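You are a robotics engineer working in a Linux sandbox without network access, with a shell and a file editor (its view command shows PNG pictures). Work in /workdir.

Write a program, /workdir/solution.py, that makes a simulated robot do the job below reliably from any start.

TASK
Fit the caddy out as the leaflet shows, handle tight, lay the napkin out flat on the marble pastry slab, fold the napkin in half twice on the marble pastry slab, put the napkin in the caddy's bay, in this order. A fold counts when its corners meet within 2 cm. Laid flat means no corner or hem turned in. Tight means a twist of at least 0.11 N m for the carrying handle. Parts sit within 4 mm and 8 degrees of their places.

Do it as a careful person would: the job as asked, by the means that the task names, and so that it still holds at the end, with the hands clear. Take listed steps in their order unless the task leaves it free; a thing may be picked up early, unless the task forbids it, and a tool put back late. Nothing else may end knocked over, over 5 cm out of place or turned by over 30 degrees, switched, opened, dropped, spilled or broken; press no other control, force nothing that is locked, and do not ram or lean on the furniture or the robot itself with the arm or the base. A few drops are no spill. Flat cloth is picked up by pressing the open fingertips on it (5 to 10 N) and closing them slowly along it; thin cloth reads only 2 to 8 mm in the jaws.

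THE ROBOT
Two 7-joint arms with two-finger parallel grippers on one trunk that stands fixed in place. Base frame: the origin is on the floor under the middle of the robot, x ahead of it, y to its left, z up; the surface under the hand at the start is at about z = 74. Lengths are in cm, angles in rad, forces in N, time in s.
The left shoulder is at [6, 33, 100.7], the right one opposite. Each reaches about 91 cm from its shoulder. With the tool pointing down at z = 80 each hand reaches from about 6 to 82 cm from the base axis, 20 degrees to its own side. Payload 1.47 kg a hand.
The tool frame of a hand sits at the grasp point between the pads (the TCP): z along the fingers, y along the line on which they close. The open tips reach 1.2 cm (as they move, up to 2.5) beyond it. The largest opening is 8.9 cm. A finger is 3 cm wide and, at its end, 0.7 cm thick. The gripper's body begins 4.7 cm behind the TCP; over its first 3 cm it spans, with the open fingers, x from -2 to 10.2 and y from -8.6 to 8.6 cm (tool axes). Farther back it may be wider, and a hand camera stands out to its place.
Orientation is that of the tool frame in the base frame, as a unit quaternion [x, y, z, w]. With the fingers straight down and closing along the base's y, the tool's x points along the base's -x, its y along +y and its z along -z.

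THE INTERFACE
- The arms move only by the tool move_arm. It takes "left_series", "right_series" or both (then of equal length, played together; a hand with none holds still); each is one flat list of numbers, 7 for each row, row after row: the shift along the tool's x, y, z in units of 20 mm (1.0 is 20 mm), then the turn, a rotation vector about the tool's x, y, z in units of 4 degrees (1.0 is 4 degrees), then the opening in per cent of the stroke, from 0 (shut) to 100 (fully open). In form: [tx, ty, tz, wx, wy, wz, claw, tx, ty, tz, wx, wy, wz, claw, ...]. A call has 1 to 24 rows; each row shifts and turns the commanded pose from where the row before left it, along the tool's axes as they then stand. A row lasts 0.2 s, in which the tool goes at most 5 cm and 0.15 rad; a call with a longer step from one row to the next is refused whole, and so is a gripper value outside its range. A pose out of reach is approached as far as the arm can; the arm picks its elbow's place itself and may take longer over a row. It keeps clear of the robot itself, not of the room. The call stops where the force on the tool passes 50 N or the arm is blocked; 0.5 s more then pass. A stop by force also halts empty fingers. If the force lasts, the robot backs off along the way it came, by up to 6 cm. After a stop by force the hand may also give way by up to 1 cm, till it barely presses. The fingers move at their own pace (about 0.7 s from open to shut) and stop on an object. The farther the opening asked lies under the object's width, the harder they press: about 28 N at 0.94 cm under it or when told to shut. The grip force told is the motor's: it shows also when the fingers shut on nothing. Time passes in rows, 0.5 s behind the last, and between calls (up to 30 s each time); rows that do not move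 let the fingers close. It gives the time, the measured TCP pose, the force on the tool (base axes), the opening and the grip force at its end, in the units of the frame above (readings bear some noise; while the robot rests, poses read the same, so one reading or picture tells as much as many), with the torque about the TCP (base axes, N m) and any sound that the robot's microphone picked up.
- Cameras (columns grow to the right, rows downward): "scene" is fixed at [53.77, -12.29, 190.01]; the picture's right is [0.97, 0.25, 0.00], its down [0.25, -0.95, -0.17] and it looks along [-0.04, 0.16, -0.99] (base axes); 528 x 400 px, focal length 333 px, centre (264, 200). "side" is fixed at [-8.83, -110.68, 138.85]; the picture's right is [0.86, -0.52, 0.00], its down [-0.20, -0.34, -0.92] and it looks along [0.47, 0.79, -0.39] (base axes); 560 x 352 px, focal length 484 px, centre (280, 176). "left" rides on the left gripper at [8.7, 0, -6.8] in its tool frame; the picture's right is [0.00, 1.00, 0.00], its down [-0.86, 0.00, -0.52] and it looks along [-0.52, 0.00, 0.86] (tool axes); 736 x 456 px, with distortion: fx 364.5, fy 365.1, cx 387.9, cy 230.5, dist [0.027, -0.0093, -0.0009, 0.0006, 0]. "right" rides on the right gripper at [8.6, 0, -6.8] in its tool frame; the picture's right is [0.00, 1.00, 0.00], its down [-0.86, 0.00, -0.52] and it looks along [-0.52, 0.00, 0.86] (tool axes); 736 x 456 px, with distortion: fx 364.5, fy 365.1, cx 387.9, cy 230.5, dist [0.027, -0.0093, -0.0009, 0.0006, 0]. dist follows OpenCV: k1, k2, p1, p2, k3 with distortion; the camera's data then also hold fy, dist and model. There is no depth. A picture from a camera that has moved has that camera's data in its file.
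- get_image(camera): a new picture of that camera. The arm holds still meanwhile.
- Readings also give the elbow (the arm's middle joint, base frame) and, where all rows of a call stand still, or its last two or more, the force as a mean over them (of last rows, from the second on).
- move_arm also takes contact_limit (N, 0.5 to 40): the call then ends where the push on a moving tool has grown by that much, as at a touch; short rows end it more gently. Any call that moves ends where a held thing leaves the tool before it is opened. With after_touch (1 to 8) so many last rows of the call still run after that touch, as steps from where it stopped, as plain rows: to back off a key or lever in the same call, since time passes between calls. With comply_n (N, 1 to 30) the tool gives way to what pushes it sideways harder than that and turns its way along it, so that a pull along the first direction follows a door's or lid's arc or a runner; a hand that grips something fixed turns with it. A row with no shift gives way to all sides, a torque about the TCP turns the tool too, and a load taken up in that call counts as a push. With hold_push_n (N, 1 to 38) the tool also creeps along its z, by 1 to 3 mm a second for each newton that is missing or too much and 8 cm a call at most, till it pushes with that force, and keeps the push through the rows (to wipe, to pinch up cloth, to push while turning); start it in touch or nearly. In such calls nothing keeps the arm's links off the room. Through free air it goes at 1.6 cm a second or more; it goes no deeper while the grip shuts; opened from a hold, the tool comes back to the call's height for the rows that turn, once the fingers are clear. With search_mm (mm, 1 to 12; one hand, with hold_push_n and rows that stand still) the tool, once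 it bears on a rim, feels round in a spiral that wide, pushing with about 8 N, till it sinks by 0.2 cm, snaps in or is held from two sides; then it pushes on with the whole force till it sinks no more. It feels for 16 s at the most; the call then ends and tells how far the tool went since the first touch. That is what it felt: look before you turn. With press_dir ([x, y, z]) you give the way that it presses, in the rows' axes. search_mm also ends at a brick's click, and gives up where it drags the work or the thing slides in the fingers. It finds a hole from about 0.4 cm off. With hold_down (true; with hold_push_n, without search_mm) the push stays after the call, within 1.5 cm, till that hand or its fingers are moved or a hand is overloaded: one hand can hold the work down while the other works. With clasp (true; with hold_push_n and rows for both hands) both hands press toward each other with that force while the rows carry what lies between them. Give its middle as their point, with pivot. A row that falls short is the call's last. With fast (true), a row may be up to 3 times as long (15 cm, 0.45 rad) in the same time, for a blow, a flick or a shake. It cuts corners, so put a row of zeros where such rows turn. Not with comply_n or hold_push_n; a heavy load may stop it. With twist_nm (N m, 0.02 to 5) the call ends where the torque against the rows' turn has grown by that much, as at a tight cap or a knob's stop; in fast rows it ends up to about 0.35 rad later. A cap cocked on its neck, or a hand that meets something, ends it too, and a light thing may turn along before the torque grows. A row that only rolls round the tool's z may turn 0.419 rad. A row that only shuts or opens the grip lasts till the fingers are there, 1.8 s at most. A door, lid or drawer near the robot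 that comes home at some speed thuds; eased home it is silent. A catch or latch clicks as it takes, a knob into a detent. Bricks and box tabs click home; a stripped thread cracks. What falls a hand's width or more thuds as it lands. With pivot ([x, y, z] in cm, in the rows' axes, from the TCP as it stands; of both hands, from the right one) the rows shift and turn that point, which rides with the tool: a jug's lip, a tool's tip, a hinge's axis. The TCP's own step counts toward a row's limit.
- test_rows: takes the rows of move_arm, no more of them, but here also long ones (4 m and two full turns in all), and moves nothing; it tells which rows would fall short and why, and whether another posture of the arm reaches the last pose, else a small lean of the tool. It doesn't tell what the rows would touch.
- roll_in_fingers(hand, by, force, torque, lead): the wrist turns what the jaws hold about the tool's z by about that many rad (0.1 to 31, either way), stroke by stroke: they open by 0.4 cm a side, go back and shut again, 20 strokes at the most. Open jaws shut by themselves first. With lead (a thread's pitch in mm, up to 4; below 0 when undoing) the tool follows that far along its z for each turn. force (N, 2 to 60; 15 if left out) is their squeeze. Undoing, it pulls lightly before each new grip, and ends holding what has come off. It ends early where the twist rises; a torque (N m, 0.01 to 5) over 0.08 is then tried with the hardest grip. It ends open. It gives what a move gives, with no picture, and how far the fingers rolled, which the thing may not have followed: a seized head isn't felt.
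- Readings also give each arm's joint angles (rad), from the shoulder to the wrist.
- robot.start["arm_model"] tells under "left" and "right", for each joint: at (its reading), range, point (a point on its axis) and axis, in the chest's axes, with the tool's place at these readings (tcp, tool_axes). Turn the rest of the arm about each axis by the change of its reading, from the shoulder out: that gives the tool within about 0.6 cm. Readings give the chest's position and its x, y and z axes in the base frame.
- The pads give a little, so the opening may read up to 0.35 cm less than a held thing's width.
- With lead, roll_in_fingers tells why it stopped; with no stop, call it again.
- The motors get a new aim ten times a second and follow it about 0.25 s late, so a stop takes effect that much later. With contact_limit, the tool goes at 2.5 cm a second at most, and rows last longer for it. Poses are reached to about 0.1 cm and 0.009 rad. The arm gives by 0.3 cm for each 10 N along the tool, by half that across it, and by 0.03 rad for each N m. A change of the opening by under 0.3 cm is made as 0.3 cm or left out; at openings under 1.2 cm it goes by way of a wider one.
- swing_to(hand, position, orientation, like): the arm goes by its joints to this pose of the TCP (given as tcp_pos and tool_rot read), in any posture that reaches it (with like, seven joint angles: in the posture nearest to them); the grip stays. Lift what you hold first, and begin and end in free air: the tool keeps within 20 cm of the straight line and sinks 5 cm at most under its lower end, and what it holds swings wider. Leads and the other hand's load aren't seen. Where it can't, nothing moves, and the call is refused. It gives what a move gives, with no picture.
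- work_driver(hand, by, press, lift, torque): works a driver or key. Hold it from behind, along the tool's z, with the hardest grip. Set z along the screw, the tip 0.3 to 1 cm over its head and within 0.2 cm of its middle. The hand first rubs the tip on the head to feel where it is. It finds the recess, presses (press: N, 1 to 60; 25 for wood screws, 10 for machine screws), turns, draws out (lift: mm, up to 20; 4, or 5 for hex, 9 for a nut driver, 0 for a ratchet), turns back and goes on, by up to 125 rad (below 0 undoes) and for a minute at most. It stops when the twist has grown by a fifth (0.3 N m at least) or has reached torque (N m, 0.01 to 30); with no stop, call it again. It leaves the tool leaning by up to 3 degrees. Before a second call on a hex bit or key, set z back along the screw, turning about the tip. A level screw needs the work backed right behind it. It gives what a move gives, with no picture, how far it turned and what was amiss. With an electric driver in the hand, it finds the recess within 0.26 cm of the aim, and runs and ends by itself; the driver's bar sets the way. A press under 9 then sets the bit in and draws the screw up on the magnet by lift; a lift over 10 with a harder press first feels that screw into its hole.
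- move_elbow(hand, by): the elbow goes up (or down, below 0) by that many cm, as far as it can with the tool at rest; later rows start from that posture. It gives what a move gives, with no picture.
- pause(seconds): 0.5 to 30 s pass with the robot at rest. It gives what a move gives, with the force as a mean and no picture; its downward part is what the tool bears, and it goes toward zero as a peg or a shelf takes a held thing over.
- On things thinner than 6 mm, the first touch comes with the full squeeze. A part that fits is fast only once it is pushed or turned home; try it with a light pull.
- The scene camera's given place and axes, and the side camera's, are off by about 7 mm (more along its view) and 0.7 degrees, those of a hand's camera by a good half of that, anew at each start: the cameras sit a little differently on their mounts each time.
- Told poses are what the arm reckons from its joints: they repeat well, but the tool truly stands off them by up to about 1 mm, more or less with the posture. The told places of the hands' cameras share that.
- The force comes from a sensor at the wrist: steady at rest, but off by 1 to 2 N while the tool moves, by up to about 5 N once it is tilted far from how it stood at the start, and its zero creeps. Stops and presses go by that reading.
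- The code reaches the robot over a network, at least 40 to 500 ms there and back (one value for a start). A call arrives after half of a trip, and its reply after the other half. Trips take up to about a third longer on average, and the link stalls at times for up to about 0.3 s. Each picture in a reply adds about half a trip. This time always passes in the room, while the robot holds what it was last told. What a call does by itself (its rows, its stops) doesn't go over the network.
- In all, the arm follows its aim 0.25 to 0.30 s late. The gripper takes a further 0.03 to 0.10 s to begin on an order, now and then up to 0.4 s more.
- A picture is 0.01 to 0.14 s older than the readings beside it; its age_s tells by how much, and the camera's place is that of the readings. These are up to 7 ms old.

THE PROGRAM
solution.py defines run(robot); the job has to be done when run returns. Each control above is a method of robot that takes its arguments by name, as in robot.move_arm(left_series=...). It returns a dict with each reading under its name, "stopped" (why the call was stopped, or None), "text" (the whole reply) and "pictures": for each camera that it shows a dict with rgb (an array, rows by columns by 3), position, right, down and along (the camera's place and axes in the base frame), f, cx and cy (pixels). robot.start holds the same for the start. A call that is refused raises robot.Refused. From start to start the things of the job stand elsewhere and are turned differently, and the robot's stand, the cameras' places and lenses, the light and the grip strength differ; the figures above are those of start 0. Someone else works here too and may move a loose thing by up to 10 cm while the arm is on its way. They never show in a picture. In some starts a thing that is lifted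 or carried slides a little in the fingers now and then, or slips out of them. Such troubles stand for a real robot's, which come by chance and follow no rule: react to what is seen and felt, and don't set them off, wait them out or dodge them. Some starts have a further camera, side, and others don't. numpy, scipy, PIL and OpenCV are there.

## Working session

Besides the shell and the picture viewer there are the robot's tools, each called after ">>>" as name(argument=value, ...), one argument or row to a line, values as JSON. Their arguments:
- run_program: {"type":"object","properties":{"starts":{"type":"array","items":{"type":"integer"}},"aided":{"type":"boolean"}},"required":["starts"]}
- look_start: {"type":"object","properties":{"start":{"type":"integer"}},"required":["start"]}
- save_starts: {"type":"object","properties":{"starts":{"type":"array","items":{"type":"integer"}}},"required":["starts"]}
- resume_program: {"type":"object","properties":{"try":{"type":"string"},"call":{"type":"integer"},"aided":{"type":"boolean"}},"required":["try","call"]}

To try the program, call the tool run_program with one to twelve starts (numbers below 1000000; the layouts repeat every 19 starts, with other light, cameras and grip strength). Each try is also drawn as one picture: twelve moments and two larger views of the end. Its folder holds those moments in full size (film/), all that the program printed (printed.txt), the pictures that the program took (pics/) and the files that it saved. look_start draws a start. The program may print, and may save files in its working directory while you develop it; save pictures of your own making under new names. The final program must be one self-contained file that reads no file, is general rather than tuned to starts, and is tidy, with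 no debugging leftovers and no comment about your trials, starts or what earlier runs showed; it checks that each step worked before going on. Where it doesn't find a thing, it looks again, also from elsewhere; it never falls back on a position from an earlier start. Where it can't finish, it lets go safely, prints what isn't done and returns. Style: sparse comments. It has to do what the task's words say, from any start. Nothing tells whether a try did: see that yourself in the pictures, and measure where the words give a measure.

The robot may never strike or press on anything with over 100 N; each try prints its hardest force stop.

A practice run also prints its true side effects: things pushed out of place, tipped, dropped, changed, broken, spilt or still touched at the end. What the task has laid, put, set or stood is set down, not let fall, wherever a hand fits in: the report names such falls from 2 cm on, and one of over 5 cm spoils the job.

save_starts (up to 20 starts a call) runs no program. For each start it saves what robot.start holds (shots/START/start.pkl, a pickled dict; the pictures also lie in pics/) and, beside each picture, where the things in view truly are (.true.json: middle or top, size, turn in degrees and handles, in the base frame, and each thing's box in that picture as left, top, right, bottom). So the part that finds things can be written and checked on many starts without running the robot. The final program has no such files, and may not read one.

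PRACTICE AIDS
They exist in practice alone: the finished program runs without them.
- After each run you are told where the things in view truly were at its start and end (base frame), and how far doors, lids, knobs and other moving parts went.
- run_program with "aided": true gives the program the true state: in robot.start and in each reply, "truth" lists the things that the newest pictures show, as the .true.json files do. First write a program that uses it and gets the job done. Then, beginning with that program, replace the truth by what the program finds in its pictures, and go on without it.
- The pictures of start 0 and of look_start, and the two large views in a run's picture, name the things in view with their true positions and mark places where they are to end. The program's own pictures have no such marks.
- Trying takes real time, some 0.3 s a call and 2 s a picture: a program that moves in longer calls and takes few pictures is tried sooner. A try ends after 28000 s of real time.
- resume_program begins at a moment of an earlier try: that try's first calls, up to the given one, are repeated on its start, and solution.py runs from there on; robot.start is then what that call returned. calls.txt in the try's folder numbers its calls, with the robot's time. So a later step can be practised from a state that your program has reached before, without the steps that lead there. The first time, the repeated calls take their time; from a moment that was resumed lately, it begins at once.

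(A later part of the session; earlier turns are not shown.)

```bash
cd /workdir && cat src/cloth_see.py src/cloth_do.py src/exp4.py src/dbg.py src/exp5.py
```

```text
# ---------------------------------------------------------------- seeing the napkin

SIDE = 33.0
PITCH = SIDE / 8
STRIPE = 0.75
CHECK = PITCH - STRIPE


def disc(radius):
    size = 2 * int(round(radius)) + 1
    return cv2.getStructuringElement(cv2.MORPH_ELLIPSE, (size, size))


class Hem:
    """A straight stretch of the napkin's own edge, with the cloth on its left."""

    def __init__(self, start, end):
        self.ends, self.length, self.way = np.array([start, end]), norm(end - start), unit(end - start)
        self.inward = across(self.way)
        self.checks, self.corner = [], [0.0, 0.0]


class Cloth:
    """The napkin as a picture from above shows it: outline, whole checks and hems."""

    def __init__(self, view, centre, z, hidden=None):
        self.grid = grid = Grid(centre, 42, 0.125, z)
        self.rgb = view.sample(view.rgb, grid.points)
        self.seen = view.sees(grid.points)
        if hidden is not None:
            self.seen &= ~hidden(view, grid)
        self.tone = greenness(self.rgb)
        sure = self.seen & (self.tone > 0.25)
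        if sure.sum() * grid.step ** 2 < 30:
            raise Failed("the napkin is not in view")
        green = (self.seen & (self.tone > 0.33 * np.median(self.tone[sure]))).astype(np.uint8)
        green = cv2.morphologyEx(green, cv2.MORPH_OPEN, disc(1))
        labels, _ = ndimage.label(cv2.morphologyEx(green, cv2.MORPH_CLOSE, disc(1.1 / grid.step)))
        self.mask = ndimage.binary_fill_holes(labels == 1 + np.argmax(np.bincount(labels.ravel())[1:]))
        self.green = (green > 0) & self.mask
        self.area = self.mask.sum() * grid.step ** 2
        self.centre = grid.xy[self.mask].mean(0)
        self.whole = bool(self.seen[ndimage.binary_dilation(self.mask, iterations=4)].all())
        contour = max(cv2.findContours(self.mask.astype(np.uint8), cv2.RETR_EXTERNAL,
                                       cv2.CHAIN_APPROX_NONE)[0], key=len)
        self.outline = grid.place(contour[:, 0, ::-1])
        if cv2.contourArea(self.outline.astype(np.float32), oriented=True) < 0:
            self.outline = self.outline[::-1]
        self.checks = self._whole_checks()
        self.hems = self._hems()

    def covers(self, xy):
        return self.grid.read(self.mask, xy) > 0.5

    def _whole_checks(self):
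        checks = []
        labels, _ = ndimage.label(self.green)
        for index, box in enumerate(ndimage.find_objects(labels), 1):
            xy = self.grid.xy[box][labels[box] == index]
            area = len(xy) * self.grid.step ** 2
            if not 0.72 * CHECK ** 2 < area < 1.3 * CHECK ** 2:
                continue
            centre = xy.mean(0)
            angle = (np.angle(np.sum(((xy - centre) @ [1, 1j]) ** 4)) + np.pi) / 4
            local = (xy - centre) @ np.array([ray(angle), across(ray(angle))]).T
            sides = np.ptp(local, axis=0)
            if area > 0.86 * sides.prod() and np.all(abs(sides - CHECK) < 0.65):
                checks.append((centre, angle))
        return checks

    def _hems(self):
        hems = []
        probe = np.array([(out, side) for out in (1.0, 1.8, 2.6) for side in (-1.1, 0, 1.1)])
        for (centre, angle), quarter in itertools.product(self.checks, range(4)):
            out = ray(angle + quarter * np.pi / 2)
            edge = centre + out * CHECK / 2
            beyond = edge + probe @ np.array([out, across(out)])
            if self.covers(beyond).any() or self.grid.read(self.seen, beyond).min() < 0.5:
                continue
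            found = Hem(*self._follow(edge, across(out)))
            if abs(found.way @ out) > 0.13 or abs((edge - found.ends[0]) @ found.inward) > 0.5:
                continue
            for hem in hems:
                if np.linalg.norm(hem.ends - found.ends, axis=1).max() < 2.5:
                    break
            else:
                hems.append(hem := found)
            hem.checks.append(centre)
        for hem, other, end in itertools.product(hems, hems, (0, 1)):
            if abs(other.way @ hem.way) < 0.25 and norm(other.ends[1 - end] - hem.ends[end]) < 2.6:
                reach = (other.ends[0] - hem.ends[0]) @ other.inward / (hem.way @ other.inward)
                gap = np.linalg.norm(self.outline - hem.ends[0] - reach * hem.way, axis=1).min()
                hem.corner[end] = 1.0 if gap < 0.55 else 0.5
        return [hem for hem in hems if len(hem.checks) > 1 or any(hem.corner)]

    def tips(self):
        """Jutting points of the outline as (likeness to a true corner, place, way out), best first."""
        steps = np.linalg.norm(np.diff(self.outline, axis=0, append=self.outline[:1]), axis=1)
        run = np.cumsum(steps) - steps

        def outline_at(offset):
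            return np.stack([np.interp(run + offset, run, xy, period=steps.sum()) for xy in self.outline.T], -1)

        arms = [(outline_at(5.0 * side) - outline_at(0.5 * side)) @ [1, 1j] for side in (-1, 1)]
        bend = np.angle(-arms[1] / arms[0])
        slope = np.gradient(cv2.GaussianBlur(self.tone, (0, 0), 1.0))
        slope = (slope[0] + 1j * slope[1]) * ndimage.binary_erosion(self.mask, iterations=6)
        weave = slope ** 4 / (abs(slope) ** 2 + 1e-9)
        tips = []
        for i in np.flatnonzero((bend > 0.6) & (bend == ndimage.maximum_filter1d(bend, 41, mode="wrap"))):
            out = np.angle(-sum(arm[i] / abs(arm[i]) for arm in arms))
            near = np.linalg.norm(self.grid.xy - self.outline[i], axis=-1) < 8.0
            grain = weave[near].sum() / (abs(weave[near]).sum() + 1e-9)
            square = np.mean([np.real(grain * np.conj(arm[i] / abs(arm[i])) ** 4) for arm in arms])
            tips.append((square - 0.6 * abs(bend[i] - np.pi / 2), self.outline[i], ray(out)))
        return sorted(tips, key=lambda tip: -tip[0])

    def _follow(self, point, way):
        """The ends of the straight run of the outline through a point."""
        count = len(self.outline)
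        middle = int(np.argmin(np.linalg.norm(self.outline - point, axis=1)))
        ring = np.roll(self.outline, count // 2 - middle, axis=0)
        for tolerance in (0.7, 0.9, 1.0):
            off = np.flatnonzero(abs((ring - point) @ across(way)) > tolerance)
            first = off[off < count // 2].max(initial=-1) + 1
            run = ring[first:off[off > count // 2].min(initial=count)]
            along = (run - point) @ way
            core = run[(along > along.min() + 0.8) & (along < along.max() - 0.8)]
            if len(core) > 20:
                point, fitted = core.mean(0), np.linalg.svd(core - core.mean(0), full_matrices=False)[2][0]
                way = fitted * np.sign(fitted @ way)
        along, off = (run - point) @ way, (run - point) @ across(way)
        ends = []
        for limit, sign in ((along.min(), 1), (along.max(), -1)):
            near = abs(along - limit - 2.0 * sign) < 1.0
            ends.append(point + limit * way + (np.median(off[near]) if near.any() else 0) * across(way))
        return ends
# ---------------------------------------------------------------- handling the napkin

PINCH = 45.0
GATHER = PINCH / 100 * STROKE / 2
FINGER = 1.5


def along_ridge(hand, tips, heading):
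    return [(lean, heading) for lean in np.linspace(-0.36, 0.36, 7)]


class Lay:
    """A way to take the napkin up and draw it out again.

    Places are given in the frame of the hold: from the middle between the fingers, x the way of the draw.
    """

    def __init__(self, frame, span, outline, follow, margin):
        self.frame, self.outline, self.follow, self.margin = frame, np.array(outline, float), follow, margin
        self.points = np.array([(0, span / 2), (0, -span / 2)] if span else [(0, 0)], float)
        self.ridge = np.pi / 2 if span else 0.0
        self.length = -self.outline[:, 0].min()
        self.hang = np.linalg.norm(self.outline[:, None] - self.points, axis=-1).min(1).max()
        self.run = self.hang + 5.0


def frame_at(centre, angle):
    return Rect(centre, angle, (0, 0))


class Napkin:
    def __init__(self, rig, room, slab):
        self.rig, self.room, self.slab = rig, room, slab
        self.centre = slab.centre

    def look(self):
        rig = self.rig
        for spot in (self.centre, self.slab.centre, self.slab.centre + (0, 25), self.slab.centre + (15, 0)):
            for _ in range(2):
                rig.move([{hand: (at(rig.pose(hand)[0], max(rig.pose(hand)[0][2], rig.table + 16)), None, 100)
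                           for hand in HANDS},
                          {"right": rig.camera_over("right", spot - (2, 0), 47), "left": rest_pose(rig, "left")}])
                try:
                    cloth = Cloth(rig.look("right"), spot, rig.table + 0.2)
                except Failed:
                    break
                spot = self.centre = cloth.centre
                if cloth.whole:
                    return cloth
        raise Failed("the napkin could not be found")

    def leaning(self, hand, tips, heading):
        outward = self.rig.outward(hand, tips)
        return along_ridge(hand, tips, heading) + [(lean, outward) for lean in (0.2, 0.4, 0.6, 0.8, 1.0, 1.2)]

    def grips(self, lay, hold, frame, height):
        """Fingertips, heading and wrist angle of each hand when the hold stands at `frame`."""
        grips = {}
        for hand, (point, side) in hold.items():
            before, tips = lay.frame.world(point), at(frame.world(point), self.rig.table + height)
            start = lay.frame.angle + lay.ridge + side
            spin = wrap(frame.angle - lay.frame.angle)
            outward = self.rig.outward(hand, before)
            wrist = wrap(start - outward) + spin - wrap(self.rig.outward(hand, tips) - outward)
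            grips[hand] = tips, start + spin, wrist
        return grips

    def holds(self, lay):
        """The ways to share out the pinches among the hands, best first."""
        holds = []
        for hands in itertools.permutations(HANDS, len(lay.points)):
            for sides in itertools.product((0, np.pi), repeat=len(hands)):
                hold = dict(zip(hands, zip(lay.points, sides)))
                holds.append((self.room.postures(self.grips(lay, hold, lay.frame, 0), along_ridge)[0], hold))
        return sorted(holds, key=lambda hold: -hold[0])

    def ease(self, left, right):
        """How well the hands can take hold at two places, and then draw toward the robot."""
        rig = self.rig
        lay = Lay(frame_at((left + right) / 2, bearing(left - right) - np.pi / 2), norm(left - right), [(0, 0)], [], 0)
        holds = [dict(zip(HANDS, zip(lay.points, sides))) for sides in ((0, np.pi), (np.pi, np.pi), (0, 0))]
        spin = abs(wrap(lay.frame.angle - np.mean([rig.outward(hand, left) for hand in HANDS])))
        return max(self.room.postures(self.grips(lay, hold, lay.frame, 0), along_ridge)[0]
                   for hold in holds) - 3 * max(spin - 0.9, 0) ** 2

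    def plan(self, lay):
        """The hold and the place to draw to that leave most room, also for the step after."""
        holds = [(score, hold) for score, hold in self.holds(lay) if score > 0]
        middle = (lay.outline.min(0) + lay.outline.max(0)) / 2
        rim = np.concatenate([lay.outline, (lay.outline + np.roll(lay.outline, 1, 0)) / 2])
        swept = np.concatenate([rim, rim - (lay.run - lay.length, 0)])
        goals = []
        for angle, x, y in itertools.product(np.radians(np.arange(0, 360, 15)), *[np.arange(-12, 13, 3)] * 2):
            spin = abs(wrap(angle - lay.frame.angle))
            goal = frame_at(self.slab.centre + (x, y) - frame_at((0, 0), angle).world(middle), angle)
            margin = self.slab.margin(goal.world(lay.outline)).min() - lay.margin
            if holds and margin > 0 and (spin < 2.2 or len(lay.points) == 1):
                free = self.room.distance(np.insert(goal.world(swept), 2, self.rig.table, 1)).min() - 1.5
                far = norm(goal.world(middle) - self.rig.shoulder["left"][:2])
                if free > 0:
                    goals.append((0.3 * min(margin, free, 2.0) - 0.2 * spin - 0.02 * far, goal))
        goals = sorted(goals, key=lambda goal: -goal[0])[:400]
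        goals = [(merit + max([self.ease(*goal.world(ends)) for ends in lay.follow] or [AMPLE]), goal)
                 for merit, goal in goals]
        best = (-np.inf,)
        for merit, goal in sorted(goals, key=lambda goal: -goal[0]):
            if merit + 2 * AMPLE < best[0]:
                break
            start = frame_at(goal.world((-lay.run, 0)), goal.angle)
            for score, hold in holds:
                for frame, height, leans in ((goal, 0, along_ridge), (start, lay.hang + 2, self.leaning)):
                    if score > 0 and merit + 2 * score > best[0]:
                        score = min(score, self.room.postures(self.grips(lay, hold, frame, height), leans)[0])
                if score > 0 and merit + 2 * score > best[0]:
                    best = merit + 2 * score, lay, hold, goal
        return best

    def station(self, lay, hold, frame, height, leans=None, grip=None):
        grips = self.grips(lay, hold, frame, height)
        axes = self.room.postures(grips, leans or self.leaning)[1]
        return {hand: (grips[hand][0] - TIP * axes[hand][:, 2], axes[hand], grip) for hand in hold}

    def glide(self, lay, hold, first, last, path):
        """Stations along (frame, height, share), the leans passing by that share from one station's to another's."""
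        stations = []
        for frame, height, share in path:
            station = {}
            for hand, (tips, heading, _) in self.grips(lay, hold, frame, height).items():
                axes = turn((1 - share) * split(first[hand][1])[0] + share * split(last[hand][1])[0]) @ tool(heading)
                station[hand] = tips - TIP * axes[:, 2], axes
            stations.append(station)
        return stations

    def pinch(self, station):
        rig = self.rig

        def raised(by):
            return {hand: (position + by * UP, axes, PINCH) for hand, (position, axes, _) in station.items()}

        idle = {hand: rest_pose(rig, hand) for hand in HANDS if hand not in station}
        rig.move([raised(15) | idle, raised(3)])
        rig.move([raised(0.4)], step=1.0, contact_limit=4)
        rig.play({hand: [[0] * 6 + [PINCH]] * 4 for hand in station}, hold_push_n=7)
        rig.play({hand: [[0] * 6 + [grip] for grip in (*np.linspace(PINCH, 0, 7), 0, 0)] for hand in station},
                 hold_push_n=7)
        rig.grip.update(dict.fromkeys(station, 0.0))
        log(rig, 'pinch', *[x for hand in station for x in (hand, rig.pose(hand)[0] - station[hand][0], rig.width(hand), rig.force(hand))])

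    def holding(self, hold):
        return all(self.rig.width(hand) > 0.08 for hand in hold)

    def draw(self, lay, hold, goal):
        """Pinches the napkin, lifts it and draws it out on the slab."""
        rig = self.rig
        taken = self.station(lay, hold, lay.frame, 0, along_ridge)
        self.pinch(taken)
        if not self.holding(hold):
            return False
        start = frame_at(goal.world((-lay.run, 0)), goal.angle)
        top = lay.hang + 2
        hung, laid = self.station(lay, hold, start, top), self.station(lay, hold, goal, 0, along_ridge)
        spin, shift = wrap(goal.angle - lay.frame.angle), start.centre - lay.frame.centre
        rise = [(frame_at(lay.frame.centre + t * shift, lay.frame.angle + max(0, 1.5 * t - 0.5) * spin),
                 top * min(1, 1.6 * t), t) for t in np.linspace(0, 1, 13)[1:]]
        rig.move(self.glide(lay, hold, taken, hung, rise))
        rig.call("pause", seconds=1.0)
        log(rig, 'hang', [rig.width(h) for h in hold], [norm(rig.pose(h)[0] - hung[h][0]) for h in hold])
        if not self.holding(hold):
            return False
        slope = [(lay.run, top), (lay.run - 9, top - 4.5), (3.0, 1.5), (0, 0.8)]
        runs = np.linspace(lay.run, 0, math.ceil(lay.run / 2) + 1)[1:]
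        heights = np.interp(runs, *np.array(slope[::-1]).T)
        rig.move(self.glide(lay, hold, hung, laid, [(frame_at(goal.world((-run, 0)), goal.angle), height,
                                                     1 - run / lay.run) for run, height in zip(runs, heights)]))
        log(rig, 'laid', [rig.width(h) for h in hold], [norm(rig.pose(h)[0] - laid[h][0]) for h in hold])
        self.centre = goal.world(lay.outline.mean(0))
        self.release(lay, hold, goal, laid)
        return True

    def by_hem(self, hem):
        span = min(hem.length, SIDE) - 2 * FINGER
        frame = frame_at(hem.ends.mean(0) + (GATHER - 0.3) * hem.inward, bearing(-hem.inward))
        side = 1 if hem.corner[1] > hem.corner[0] else -1
        near = side * (span / 2 + FINGER)
        far, front, back = near - side * SIDE, GATHER, GATHER - SIDE
        outline = [(front, near), (front, far), (back, far), (back, near)]
        if hem.length > SIDE - 3:
            middle, reach = (front + back) / 2, SIDE / 2 - FINGER
            follow = [[(middle, reach), (middle, -reach)], [(middle + reach, 0), (middle - reach, 0)]]
            return Lay(frame, span, outline, follow + [ends[::-1] for ends in follow], 2.0)
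        beside = [(front - FINGER, near - side * GATHER), (back + FINGER, near - side * GATHER)]
        return Lay(frame, span, outline, [beside[::side]], -1.0)

    def by_tip(self, place, out):
        end = 2.5 - SIDE * math.sqrt(2)
        outline = [(2.5, 0), (end + 13, 13), (end, 0), (end + 13, -13)]
        follow = [[(end + 12, 9.5), (end + 2.5, 0)], [(end + 2.5, 0), (end + 12, -9.5)]]
        return Lay(frame_at(place - 2.0 * out, bearing(out)), 0, outline, follow, -3)

    def by_middle(self, shape, quarter):
        """Taking a flat shape up along its middle line, so that it is drawn out folded in half."""
        frame = frame_at(shape.centre, shape.angle + quarter * np.pi / 2)
        length, width = np.roll(shape.size, quarter) / 2
        front, back = GATHER, GATHER - length
        outline = [(front, width), (front, -width), (back, -width), (back, width)]
        ends = [(front - FINGER, 0), (back + FINGER, 0)]
        return Lay(frame, 2 * (width - FINGER), outline, [ends, ends[::-1]] if width > 10 else [], 2.0)

    def choose(self, options):
        """The best of the (worth, lay) options that can be done, as (lay, hold, goal)."""
        best = (-np.inf,)
        for worth, lay in sorted(options, key=lambda option: -option[0]):
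            if worth + 3 * AMPLE - 1 > best[0]:
                merit, *plan = self.plan(lay)
                best = max(best, (merit + worth, *plan), key=lambda choice: choice[0])
        return best[1:]

    def ways_to_spread(self, cloth):
        for hem in cloth.hems:
            if hem.length > 14:
                yield 0.5 * hem.length + 5 * sum(hem.corner), self.by_hem(hem)
            for end in (0, 1):
                if hem.corner[end]:
                    yield 4 + hem.corner[end], self.by_tip(hem.ends[end], unit((2 * end - 1) * hem.way - hem.inward))
        for likeness, place, out in cloth.tips():
            yield 3 * likeness + 0.3 * (norm(place - cloth.centre) - 20), self.by_tip(place, out)

    def let_go(self):
        rig = self.rig
        if any(rig.grip[hand] < 5 for hand in HANDS):
            rig.move([{hand: (at(rig.pose(hand)[0], rig.table + 5),) for hand in HANDS if rig.grip[hand] < 5}])
        rig.move([{hand: (None, None, PINCH) for hand in HANDS} | {"rows": 3}])
import random
def release(self, lay, hold, goal, laid):
    rig = self.rig; out = at(ray(goal.angle), 0)
    kind = random.choice('ABCD') if len(hold) == 2 else 'B'
    P = lambda d, z, g: {h: (laid[h][0] + d * out + z * UP, laid[h][1], g) for h in hold}
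    if kind == 'A':      # press, open while moving outward
        rig.move([P(0, 0.1, 0)]); 
        rig.play(rig.rows([P(GATHER * t, 0, PINCH * t) for t in np.linspace(0, 1, 7)[1:]]), hold_push_n=3)
        rig.move([P(GATHER, 6, PINCH)], step=2)
    elif kind == 'B':    # just open and lift
        rig.move([P(0, 0.4, 0), P(0, 0.4, PINCH) | {'rows': 3}, P(0, 6, PINCH)], step=2)
    elif kind == 'C':    # press, open in place, wider
        rig.move([P(0, 0.1, 0)]); 
        rig.play(rig.rows([P(0, 0, 60 * t) for t in np.linspace(0, 1, 7)[1:]]), hold_push_n=3)
        rig.move([P(0, 6, 60)], step=2)
    elif kind == 'D':    # open a little higher up while moving on
        rig.move([P(0, 2.0, 0), P(0, 2.0, 25) | {'rows': 3}, P(1.5, 6, 25)], step=2)
    log(rig, 'release', kind)
Napkin.release = release

def setup(robot):
    rig = Rig(robot)
    for o in robot.start['truth']: TRUTH[o['name']] = o
    slab = survey(rig); log(rig, 'survey', slab.centre, rig.table, fit_mounts.info, rig.mount['left'] * 10, rig.mount['right'] * 10)
    rig.go('right', rig.camera_over('right', slab.centre + (22, 28), 42, 0.5, 0.75)); rig.look('right')
    room = Room(rig)
    for name, top in (('table caddy', 87.0), ('caddy leaflet', 100.5)):
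        T = TRUTH.get(name, dict(centre=slab.centre + (27, 35), yaw=-90, size=(42, 19.3))); r = Rect(T['centre'], np.radians(T['yaw']), T['size'][:2])
        if name == 'caddy leaflet':
            for k in range(3): room.boxes[k] = Rect(r.world((0, (k - 1) * 6.43)), r.angle, (42, 6.43)), 74 + (k + 1) * 8.85
        if name == 'table caddy':
            room.boxes['caddy'] = r, 76.8; room.boxes['parts'] = Rect(r.world((0, 11.3)), r.angle, (24, 4.5)), 86.5
    return rig, room, slab

def run(robot):
    rig, room, slab = setup(robot)
    nap = Napkin(rig, room, slab)
    for k in range(6):
        cloth = nap.look(); n = TRUTH['napkin']
        log(rig, 'LOOK', NPIC[0], 'open', n['lies_open'], 'checks', len(cloth.checks), 'hems', [(round(h.length), h.corner) for h in cloth.hems])
        if k == 5: break
        t = time.process_time()
        plan = nap.choose(nap.ways_to_spread(cloth))
        if not plan: log(rig, 'no plan'); break
        lay, hold, goal = plan
        log(rig, ' lay', len(lay.points), lay.frame.centre, round(np.degrees(lay.frame.angle)), lay.points[0], list(hold), [s for p, s in hold.values()], goal.centre - slab.centre, round(np.degrees(goal.angle)), time.process_time() - t)
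        if not nap.draw(*plan): nap.let_go()
import pickle, time, traceback
T0 = time.time(); LOG = open('log.txt', 'w')
def fmt(x):
    if isinstance(x, (np.ndarray, float, np.floating)): return np.round(x, 2).tolist()
    if isinstance(x, (tuple, list)): return [fmt(y) for y in x]
    if isinstance(x, dict): return {k: fmt(y) for k, y in x.items() if k not in ('box', 'size', 'name')}
    return x
def log(rig, *a):
    print('[%.0f/%.0f]' % (rig.state['time_s'], time.time() - T0), *[fmt(x) for x in a], file=LOG, flush=True)
TRUTH = {}
NPIC = [0]
def err(name, place):
    o = TRUTH.get({'handle': 'carrying handle', 'lid': 'mustard pot lid'}.get(name, name))
    return o and (place.along(SHAPES[name].height / 2) - o['centre'], o['tilt'])
def picture(self, camera):
    reply = self.robot.get_image(camera=camera)
    picture = reply["pictures"][camera]
    for o in reply.get('truth') or []: TRUTH[o['name']] = o
    args = (camera, self.pose(camera), self.width(camera)) if camera in HANDS else ()
    NPIC[0] += 1
    pic = dict(picture); pic['rgb'] = cv2.imencode('.png', np.asarray(pic['rgb']))[1]
    pickle.dump(dict(picture=pic, args=args, mount=self.mount.get(camera), white=self.white.get(camera), table=self.table, truth=reply.get('truth'), time=self.state['time_s']), open('view_%03d_%s.pkl' % (NPIC[0], camera), 'wb'))
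    return picture
Rig.picture = picture
_call = Rig.call
def call(self, name, **kw):
    try: return _call(self, name, **kw)
    finally:
        for line in self.state['text'].split('\n'):
            if 'out of reach' in line or 'sound' in line or 'clear of' in line or ('stop' in line and 'as was asked' not in line and 'so far' not in line): log(self, '  !', line[:200])
Rig.call = call
def run(robot):
    rig = Rig(robot); room = Room(rig)
    try:
        slab, views = survey(rig, room)
        fitter = Fitter(rig, room, slab, views)
        fitter.fit_out()
        room.view('left', fitter.caddy.centre, 35, (0, 0))
    except Exception:
        log(rig, traceback.format_exc())
```

```bash
cd /workdir && cat src/parts_do.py
```

```text
# ---------------------------------------------------------------- fitting the caddy out

# For each part: how far above its foot the fingertips end, and its width there.
GRASPS = {"handle": (6.8, 2.6), "salt shaker": (2.1, 3.4), "pepper shaker": (2.1, 3.4),
          "toothpick holder": (2.0, 2.8), "mustard pot": (1.8, 4.4), "lid": (1.25, 1.4)}
DEPTHS = dict.fromkeys(HOLES, 1.2) | {"handle": 0.8, "lid": 0.63}
# How far a part has to sink to be in its hole, and where to try for the hole.
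SUNK = dict.fromkeys(HOLES, 0.6) | {"handle": 0.35, "lid": 0.3}
PECKS = [at(radius * ray(2 * np.pi * i / count), 0) for radius, count in ((0, 1), (0.2, 6), (0, 1), (0.4, 9)) for i in range(count)]
# Heights over the table of the table, the board, the bay's floor, the caddy's top, and of the handle in its block.
LEVELS, BLOCK = np.array([0.0, 1.0, CADDY_TOP - BAY_DEPTH, CADDY_TOP]), 1.8
LEVEL = np.eye(3)[:2]
HOVER = 3.2
TWIST, PITCH_MM = 0.16, 1.0


def percent(width):
    return min(100 * width / STROKE, 100)


class Fitter:
    """Puts the parts into the caddy with one hand, in the leaflet's order."""

    def __init__(self, rig, room, slab, views):
        self.rig, self.room, self.slab, self.hand = rig, room, slab, "left"
        self.top, self.caddy = rig.table + CADDY_TOP, None
        self.places, self.hints, self.seated = {}, {}, set()
        self.load, self.tight = None, False
        self.find_caddy([view for view in views if view.hand])

    def free_holes(self):
        return [name for name in HOLES if name not in self.seated]

    def seat(self, name):
        if name == "lid":
            return Place(self.seat("mustard pot").along(SHAPES["mustard pot"].height - DEPTHS[name]))
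        return Place(at(self.caddy.world((HOLES[name][0], HOLE_ROW)), self.top - DEPTHS[name]))

    def in_seat(self, name, place):
        offset = place.foot - self.seat(name).foot
        return norm(offset[:2]) < 0.4 and abs(offset[2]) < (0.7 if name == "handle" else 0.3) and place.tilt < 0.1

    def note_caddy(self, caddy):
        self.caddy = caddy
        width, length = CADDY
        for name, centre, size in (("row", (0, HOLE_ROW), (width, 5.8)), ("end", (0, 0.4 - length / 2), (width, 0.8)),
                                   ("side", (width / 2 - 0.4, 0), (0.8, length)),
                                   ("other side", (0.4 - width / 2, 0), (0.8, length))):
            self.room.add("caddy " + name, Rect(caddy.world(centre), caddy.angle, size), self.top)
        for name in self.seated:
            self.note(name, self.seat(name))

    def shift_caddy(self, shift):
        self.note_caddy(Rect(self.caddy.centre + shift[:2], self.caddy.angle, CADDY))

    def note(self, name, place):
        shape, self.places[name] = SHAPES[name], place
        middle, lean = place.along(shape.height / 2), math.sin(place.tilt)
        self.room.add(name, Rect(middle, bearing(place.axis), (shape.height * lean, 0)),
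                      max(place.along(shape.height)[2], place.foot[2]) + shape.radius * lean, shape.radius)

    def note_found(self, name, place):
        """Notes a loose part; an upright one stands on a surface of known height."""
        levels = self.rig.table + (np.array([BLOCK]) if name == "handle" else LEVELS)
        level = levels[np.argmin(abs(levels - place.foot[2]))]
        if place.tilt < 0.1 and abs(level - place.foot[2]) < 0.4 and not self.in_seat(name, place):
            place = Place(at(place.along(SHAPES[name].height / 2), level))
            if name == "handle":
                self.room.add("block", Rect(place.foot, 0), level + 0.8, 3.2)
        self.note(name, place)

    def forget(self, name):
        if name in self.places:
            self.hints[name] = self.places.pop(name).along(SHAPES[name].height / 2)
        self.room.boxes.pop(name, None)
        self.seated.discard(name)

    def masked(self, view, before=None, but=()):
        """A picture without the known parts, or without those that stand before a place."""
        far = np.inf if before is None else norm(before - view.origin)
        return view.without([hull for name, place in self.places.items() for hull in SHAPES[name].hulls(place)
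                             if name not in but and norm(place.along(SHAPES[name].height) - view.origin) < far])

    def find_caddy(self, views=()):
        first = self.caddy.centre if self.caddy else self.slab.centre + (0, 40)
        for spot in [None] * bool(views) + [first + shift for shift in ((0, 0), (10, -12), (-5, 15))]:
            if spot is not None:
                views = [self.room.view(self.hand, spot, 46, offset) for offset in ((-6, 0), (6, -12))]
            caddy = find_caddy(views, self.rig.table, self.free_holes(), self.caddy)
            log(self.rig, 'caddy', find_caddy.info, caddy and (caddy.centre, np.degrees(caddy.angle)), TRUTH.get('table caddy'))
            if caddy:
                return self.note_caddy(caddy)
        raise Failed("the caddy was not found")

    def follow_caddy(self, view, holes):
        """Fits the caddy anew to a close picture; tells whether it is there."""
        views, old = [self.masked(view)], self.caddy
        for steps, least in (((0,), 0.62), ((0, -0.7, 0.7, -1.4, 1.4), 0.5)):
            guesses = [Rect(old.centre + shift, old.angle, CADDY) for shift in lattice(steps, steps)]
            caddy, share = fit_caddy(views, guesses, self.rig.table, holes, 0.35)
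            log(self.rig, ' caddy', caddy.centre - old.centre, np.degrees(caddy.angle - old.angle), share)
            if share > least + 0.15 * (norm(caddy.centre - old.centre) > 0.5):
                self.note_caddy(caddy)
                return True
        return False

    def search(self, name, views, spot, half, floors, upright=False):
        grid = Grid(spot, half, 0.25 if half < 20 else 0.5, self.rig.table)
        free = self.room.distance(grid.points, [box for box in self.room.boxes if "leaflet" not in box]) > 0.5
        return SHAPES[name].search([self.masked(view) for view in views], grid, free & (grid.xy[..., 0] > 18),
                                   self.rig.table + np.array(floors), upright)

    def sweep(self, spot):
        """Looks at a wide area from three sides; notes the parts that clearly stand there, and hints of the others."""
        views = [self.room.view(self.hand, spot + (ahead, 0), 46, offset)
                 for ahead, offset in ((4, (-8, -22)), (7, (5, 0)), (0, (-2, 20)))]
        for upright in (True, False):
            for name in [name for name in SHAPES if name not in self.places]:
                place = self.search(name, views, spot, 36, (0, 1, 1.7), upright)
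                log(self.rig, 'found', NPIC[0], name, place.foot, place.axis, place.edges, place.score, 'ERR', err(name, place))
                if upright and place.edges > 0.6 and place.score > 0.61:
                    self.note_found(name, place)
                elif not upright and place.score > 0.4:
                    self.hints[name] = place.along(SHAPES[name].height / 2)

    def study(self, name):
        """Looks closely at where a part was last seen, for the part in any position."""
        spot, seat = self.hints.pop(name), self.seat(name)
        out = self.rig.outward(self.hand, spot)
        views = [self.room.view(self.hand, spot, 30, 12 * ray(out + side)) for side in (-1.9, 0, 1.9)]
        place = SHAPES[name].settle([self.masked(view, seat.along(SHAPES[name].height / 2)) for view in views], seat,
                                    (0.25, 0.25, 0.02), 0.25 * LEVEL, DEPTHS[name] + 0.02)
        if not (place.edges > 0.55 and place.score > 0.5 and self.in_seat(name, place)):
            place = self.search(name, views, spot, 14, [*LEVELS, seat.foot[2] - self.rig.table])
        log(self.rig, 'studied', NPIC[0], name, place.foot, place.axis, place.edges, place.score, 'ERR', err(name, place))
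        if place.edges > 0.5 and place.score > 0.45:
            self.note_found(name, place)

    def locate(self, name):
        away = unit(self.caddy.centre - self.slab.centre)
        for shift in (None, 20 * away, (0, 0), 38 * away, 20 * away + (16, 0), 20 * away - (16, 0), -30 * away):
            if name not in self.places and shift is not None:
                self.hints.clear()
                self.sweep(self.caddy.centre + shift)
            for other in [other for other in SHAPES if other in self.hints]:
                self.study(other)
            if name in self.places:
                return self.places[name]
        raise Failed(f"the {name} was not found")

    def best_pose(self, name, feet, turns, held, front, floor, cost=0.0):
        """Of the poses that put a held part's foot at these places, turned so, the one with most room."""
        rig, hand = self.rig, self.hand
        axes = turns @ held[1].T
        positions = feet - axes @ held[0]
        margin = np.minimum(self.room.margins(hand, positions, axes, front, [name], floor),
                            self.room.margins(hand, positions + 6 * UP, axes, front, [name]))
        wrist = np.array([wrap(split(r)[1] - rig.outward(hand, p)) for p, r in zip(positions, axes)])
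        margin = np.minimum(margin, 10 * (WRIST_RANGE - abs(wrist)))
        merit = np.minimum(margin, 0.3) * 8 + np.minimum(margin, 1.5) - cost - 0.03 * abs(wrist - rig.wrist(hand))
        best = np.argmax(merit)
        return merit[best], margin[best], (positions[best], axes[best])

    def setting(self, name, held, foot, floor):
        """The best pose to set a held part upright at a place, if possible with that place in sight."""
        turns = turn(np.outer(np.radians(np.arange(0, 360, 7.5)), UP))
        eyes = turns @ held[1].T @ (CAMERA - held[0]) + (HOVER + 1) * UP
        sight = self.room.distance(foot + np.linspace(0.3, 0.7, 8)[:, None] * eyes[:, None], [name]).min(1)
        return self.best_pose(name, foot, turns, held, finger_shape(GRASPS[name][1] + 0.9), floor, 0.6 * ramp(sight, 1, 0))

    def grasp(self, name, place):
        """The best pose to take a part at, and how wide to open for it."""
        height, width = GRASPS[name]
        lowest = min(place.foot[2], place.along(SHAPES[name].height)[2]) - SHAPES[name].radius * math.sin(place.tilt)
        spins = bearing(place.axis) + np.radians(np.arange(0, 360, 10))
        turns, options = turn(swing(UP, place.axis)) @ turn(np.outer(spins, UP)), []
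        for cock in (0, 0.2, -0.2, 0.35, -0.35, 0.55, 0.7, -0.55, -0.7):
            frame = tool(0, cock).T
            held = tip_length(width) * UP - frame @ UP * (height + FINGER * abs(math.sin(cock))), frame
            fits = self.setting(name, held, self.seat(name).foot, self.top)[1] > 0.3
            cost = abs(cock) * (2 + 6 * (name == "handle")) + 0.8 * (not fits)
            for gap in (1.8, 1.0):
                options.append((*self.best_pose(name, place.foot, turns, held, finger_shape(width + gap), lowest,
                                                cost + 0.5 * (gap < 1.5)), width + gap))
        _, margin, pose, opening = max(options, key=lambda option: option[0])
        log(self.rig, ' grasp', margin, pose[0], split(pose[1]), opening)
        if margin < -0.3:
            raise Failed(f"there is no room to take the {name}")
        return pose, opening

    def take(self, name):
        """Grips a part where a last look shows it; gives its place."""
        rig, hand, shape = self.rig, self.hand, SHAPES[name]
        before = self.places[name]
        (position, axes), opening = self.grasp(name, before)
        back = UP * (shape.height - GRASPS[name][0] + 3.0 if before.tilt < 1 else 6.0)
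        self.room.reach(hand, (position + back, axes), percent(opening))
        view = self.masked(rig.look(hand), before.along(shape.height / 2), [name])
        place = shape.settle([view], before, (0.3, 0.15, 0.03) if before.tilt > 1e-4 else (0.3, 0.04, 0.002),
                             0.35 * LEVEL, 0.75 if name == "handle" else -1.0)
        log(rig, 'close', NPIC[0], name, place.foot - before.foot, place.axis, place.edges, place.score, 'ERR', err(name, place))
        if not place.shown or norm(place.foot - before.foot) > 0.9:
            raise Halted(f"the {name} is not where it was")
        self.note(name, place)
        change = turn(swing(before.axis, place.axis))
        position, axes = place.foot + change @ (position - before.foot), change @ axes
        rig.go(hand, (position + back - 1.5 * UP, axes))
        if rig.go(hand, (position, axes), step=0.6, contact_limit=4) and rig.pose(hand)[0][2] > position[2] + 0.6:
            raise Halted("the fingers met something")
        rig.go(hand, (None, None, 0))
        log(rig, ' shut', rig.width(hand), rig.force(hand), rig.pose(hand)[0] - position)
        self.check_hold(name)
        return place

    def holds(self, name):
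        return abs(self.rig.width(self.hand) - GRASPS[name][1] + 0.05) < 0.4

    def check_hold(self, name):
        if not self.holds(name):
            raise Halted(f"the {name} is not in the fingers")

    def held(self, place):
        """A part's foot and axes as seen from the tool."""
        position, axes = self.rig.pose(self.hand)
        return axes.T @ (place.foot - position), axes.T @ turn(swing(UP, place.axis))

    def placed(self, held):
        position, axes = self.rig.pose(self.hand)
        return Place(position + axes @ held[0], axes @ held[1][:, 2])

    def carry(self, name, held, pose):
        shape = SHAPES[name]
        load = [(*(held[0] + z * held[1][:, 2]), shape.radius) for z in np.arange(0, shape.height, 1.5)]
        front = np.concatenate([finger_shape(GRASPS[name][1]), load])
        self.room.travel(self.hand, pose, front, self.top + 1.0, [name], wanted=1.2)
        self.check_hold(name)

    def inspect(self, name, held):
        """Looks at the held part and at where it goes; gives how it is held."""
        rig, shape = self.rig, SHAPES[name]
        view, expected = rig.look(self.hand), self.placed(held)
        clear = self.masked(view, expected.along(shape.height / 2), [name])
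        place = shape.settle([clear], expected, (0.25, 0.03, 0.02 if name == "handle" else 0.004), 0.25 * view.pose[1].T[:1])
        log(rig, 'held', NPIC[0], name, view.pose[1].T @ (place.foot - expected.foot), place.axis - expected.axis, place.edges, place.score, 'ERR', err(name, place), rig.width(self.hand))
        if not place.shown or norm(place.foot - expected.foot) > 0.35:
            slid = [shape.refine([clear], Place(expected.along(-drop), expected.axis), (0.08, 0.3, 0.004), (8, 5, 3))
                    for drop in np.arange(0, 3.0, 0.3)]
            place = max([place, *slid], key=lambda fit: fit.edges)
            log(rig, ' SLID', view.pose[1].T @ (place.foot - expected.foot), place.edges, place.score, 'ERR', err(name, place))
        if place.edges < 0.3:
            raise Halted(f"the {name} lies askew in the fingers")
        self.note(name, place)
        if name == "lid":
            seat = self.seat("mustard pot")
            pot = SHAPES["mustard pot"].settle([self.masked(view, but=["mustard pot"])], seat, (0.3, 0.04, 0.002),
                                               0.3 * LEVEL, DEPTHS["mustard pot"])
            log(rig, ' pot', pot.foot - seat.foot, pot.edges, 'ERR', err('mustard pot', pot))
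            if pot.edges > 0.5:
                self.shift_caddy(pot.foot - seat.foot)
                return self.held(place)
        elif self.follow_caddy(view, self.free_holes()):
            return self.held(place)
        raise Halted("the caddy is not where it was")

    def lower(self, name, held, foot, pecks):
        """Lowers the held part upright until it bears, at one place after another; tells whether it sank in."""
        rig, hand, heights = self.rig, self.hand, []
        axes = turn(swing(self.placed(held).axis, UP)) @ rig.pose(hand)[1]
        for shift in pecks:
            position = foot + shift - axes @ held[0]
            hover = position + (DEPTHS[name] + 0.6) * UP
            rig.go(hand, rig.above(hand, hover[2] - rig.table), (hover, axes), (), step=1.5)
            rig.go(hand, (position - 0.8 * UP, axes), step=0.2, contact_limit=3)
            log(rig, ' lowered', self.placed(held).foot - foot, rig.force(hand))
            if self.placed(held).foot[2] - foot[2] > 0.3:
                rig.play({hand: [[0] * 7] * 7}, hold_push_n=6, press_dir=list(axes.T @ -UP))
                log(rig, ' pressed', self.placed(held).foot - foot, rig.force(hand))
            self.check_hold(name)
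            heights.append(self.placed(held).foot[2] - foot[2])
            if heights[-1] < max(np.median(heights), DEPTHS[name]) - SUNK[name]:
                return True
        return False

    def release(self, name):
        rig, hand = self.rig, self.hand
        self.load = None
        rig.move([{hand: (None, None, percent(max(rig.width(hand), GRASPS[name][1]) + 0.9)), "rows": 3}])
        height = rig.pose(hand)[0][2] - rig.table + SHAPES[name].height - GRASPS[name][0] + 3.0
        rig.go(hand, rig.above(hand, min(height, 20)), step=2.5)

    def tighten(self):
        """Screws the handle in, if the fingers are in line with it."""
        rig, rolled, self.load = self.rig, 0.0, None
        for _ in range(3 * (norm(split(rig.pose(self.hand)[1])[0]) < 0.08)):
            stopped = rig.call("roll_in_fingers", hand=self.hand, by=25, force=20, torque=TWIST, lead=PITCH_MM)
            log(rig, 'roll', rig.pose(self.hand)[0], rig.width(self.hand), stopped, rig.state.get("fingers rolled"))
            rolled += abs(float(rig.state["fingers rolled"]))
            again, self.tight = self.tight, "torque asked for" in (stopped or "")
            if self.tight and (again or rolled > 12) or "nothing" in (stopped or ""):
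                return

    def put(self, name, held):
        """Takes the held part to its seat and lets go of it."""
        rig, hand = self.rig, self.hand
        _, margin, pose = self.setting(name, held, self.seat(name).foot, self.top)
        log(rig, ' setting', margin, pose[0], split(pose[1]))
        if margin < 0.1:
            foot = at(self.caddy.world(BAY_CENTRE), self.top - BAY_DEPTH)
            pose = self.setting(name, held, foot, foot[2])[2]
            self.carry(name, held, (pose[0] + HOVER * UP, pose[1]))
            self.lower(name, held, foot, PECKS[:1])
            self.note(name, self.placed(held))
            self.load = None
            raise Halted(f"the {name} needs another grip")
        for pecks in (PECKS[:8], PECKS):
            self.carry(name, held, (pose[0] + (DEPTHS[name] + HOVER) * UP, pose[1]))
            held = self.inspect(name, held)
            if self.lower(name, held, self.seat(name).foot, pecks):
                self.note(name, self.placed(held))
                return self.shift_caddy(self.placed(held).foot - self.seat(name).foot)
            rig.go(hand, (rig.pose(hand)[0] + HOVER * UP,), step=1.5)
        raise Halted(f"the {name} does not go in")

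    def confirm(self, name):
        """Checks with the hand just above it that a part sits in its place."""
        view = self.rig.look(self.hand)
        self.note(name, self.seat(name))
        there = name == "lid" or self.follow_caddy(view, [hole for hole in self.free_holes() if hole != name])
        seat = self.seat(name)
        place = SHAPES[name].settle([self.masked(view, seat.along(SHAPES[name].height / 2), [name, "mustard pot"])],
                                    seat, (0.25, 0.25, 0.02), 0.25 * LEVEL, DEPTHS[name] + 0.02)
        log(self.rig, 'seated', NPIC[0], name, place.foot - seat.foot, place.tilt, place.edges, place.score, 'ERR', err(name, place), 'GOAL', err(name, seat))
        if not (there and place.shown and self.in_seat(name, place)):
            raise Halted(f"the {name} does not sit in its place")

    def recover(self, name):
        """Sets a part that is still held back where it came from, and gets the hand clear."""
        rig, hand = self.rig, self.hand
        if self.load and self.holds(name):
            held, (position, axes), place = self.load
            self.carry(name, held, (position + 2.0 * UP, axes))
            rig.go(hand, (position - 0.5 * UP,), step=0.2, contact_limit=3)
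            self.note(name, place)
        elif self.load:
            self.note(name, self.placed(self.load[0]))
        self.release(name)
        self.forget(name)
        self.find_caddy()

    def fit(self, name):
        rig, hand = self.rig, self.hand
        entered = self.in_seat(name, self.locate(name))
        if entered and (self.tight or name != "handle"):
            return
        place = self.take(name)
        if not entered:
            self.load = self.held(place), rig.pose(hand), place
            self.put(name, self.load[0])
        if name == "handle":
            self.tighten()
        self.release(name)
        self.confirm(name)
        if name == "handle" and not self.tight:
            raise Halted("the handle is not tight")

    def fit_out(self):
        for name in SHAPES:
            for again in range(7):
                try:
                    if again:
                        self.recover(name)
                    self.fit(name)
                    break
                except Halted as halt:
                    log(self.rig, 'HALT', halt)
            else:
                raise Failed(f"the {name} could not be put in its place")
            self.seated.add(name)
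            self.note(name, self.seat(name))
```

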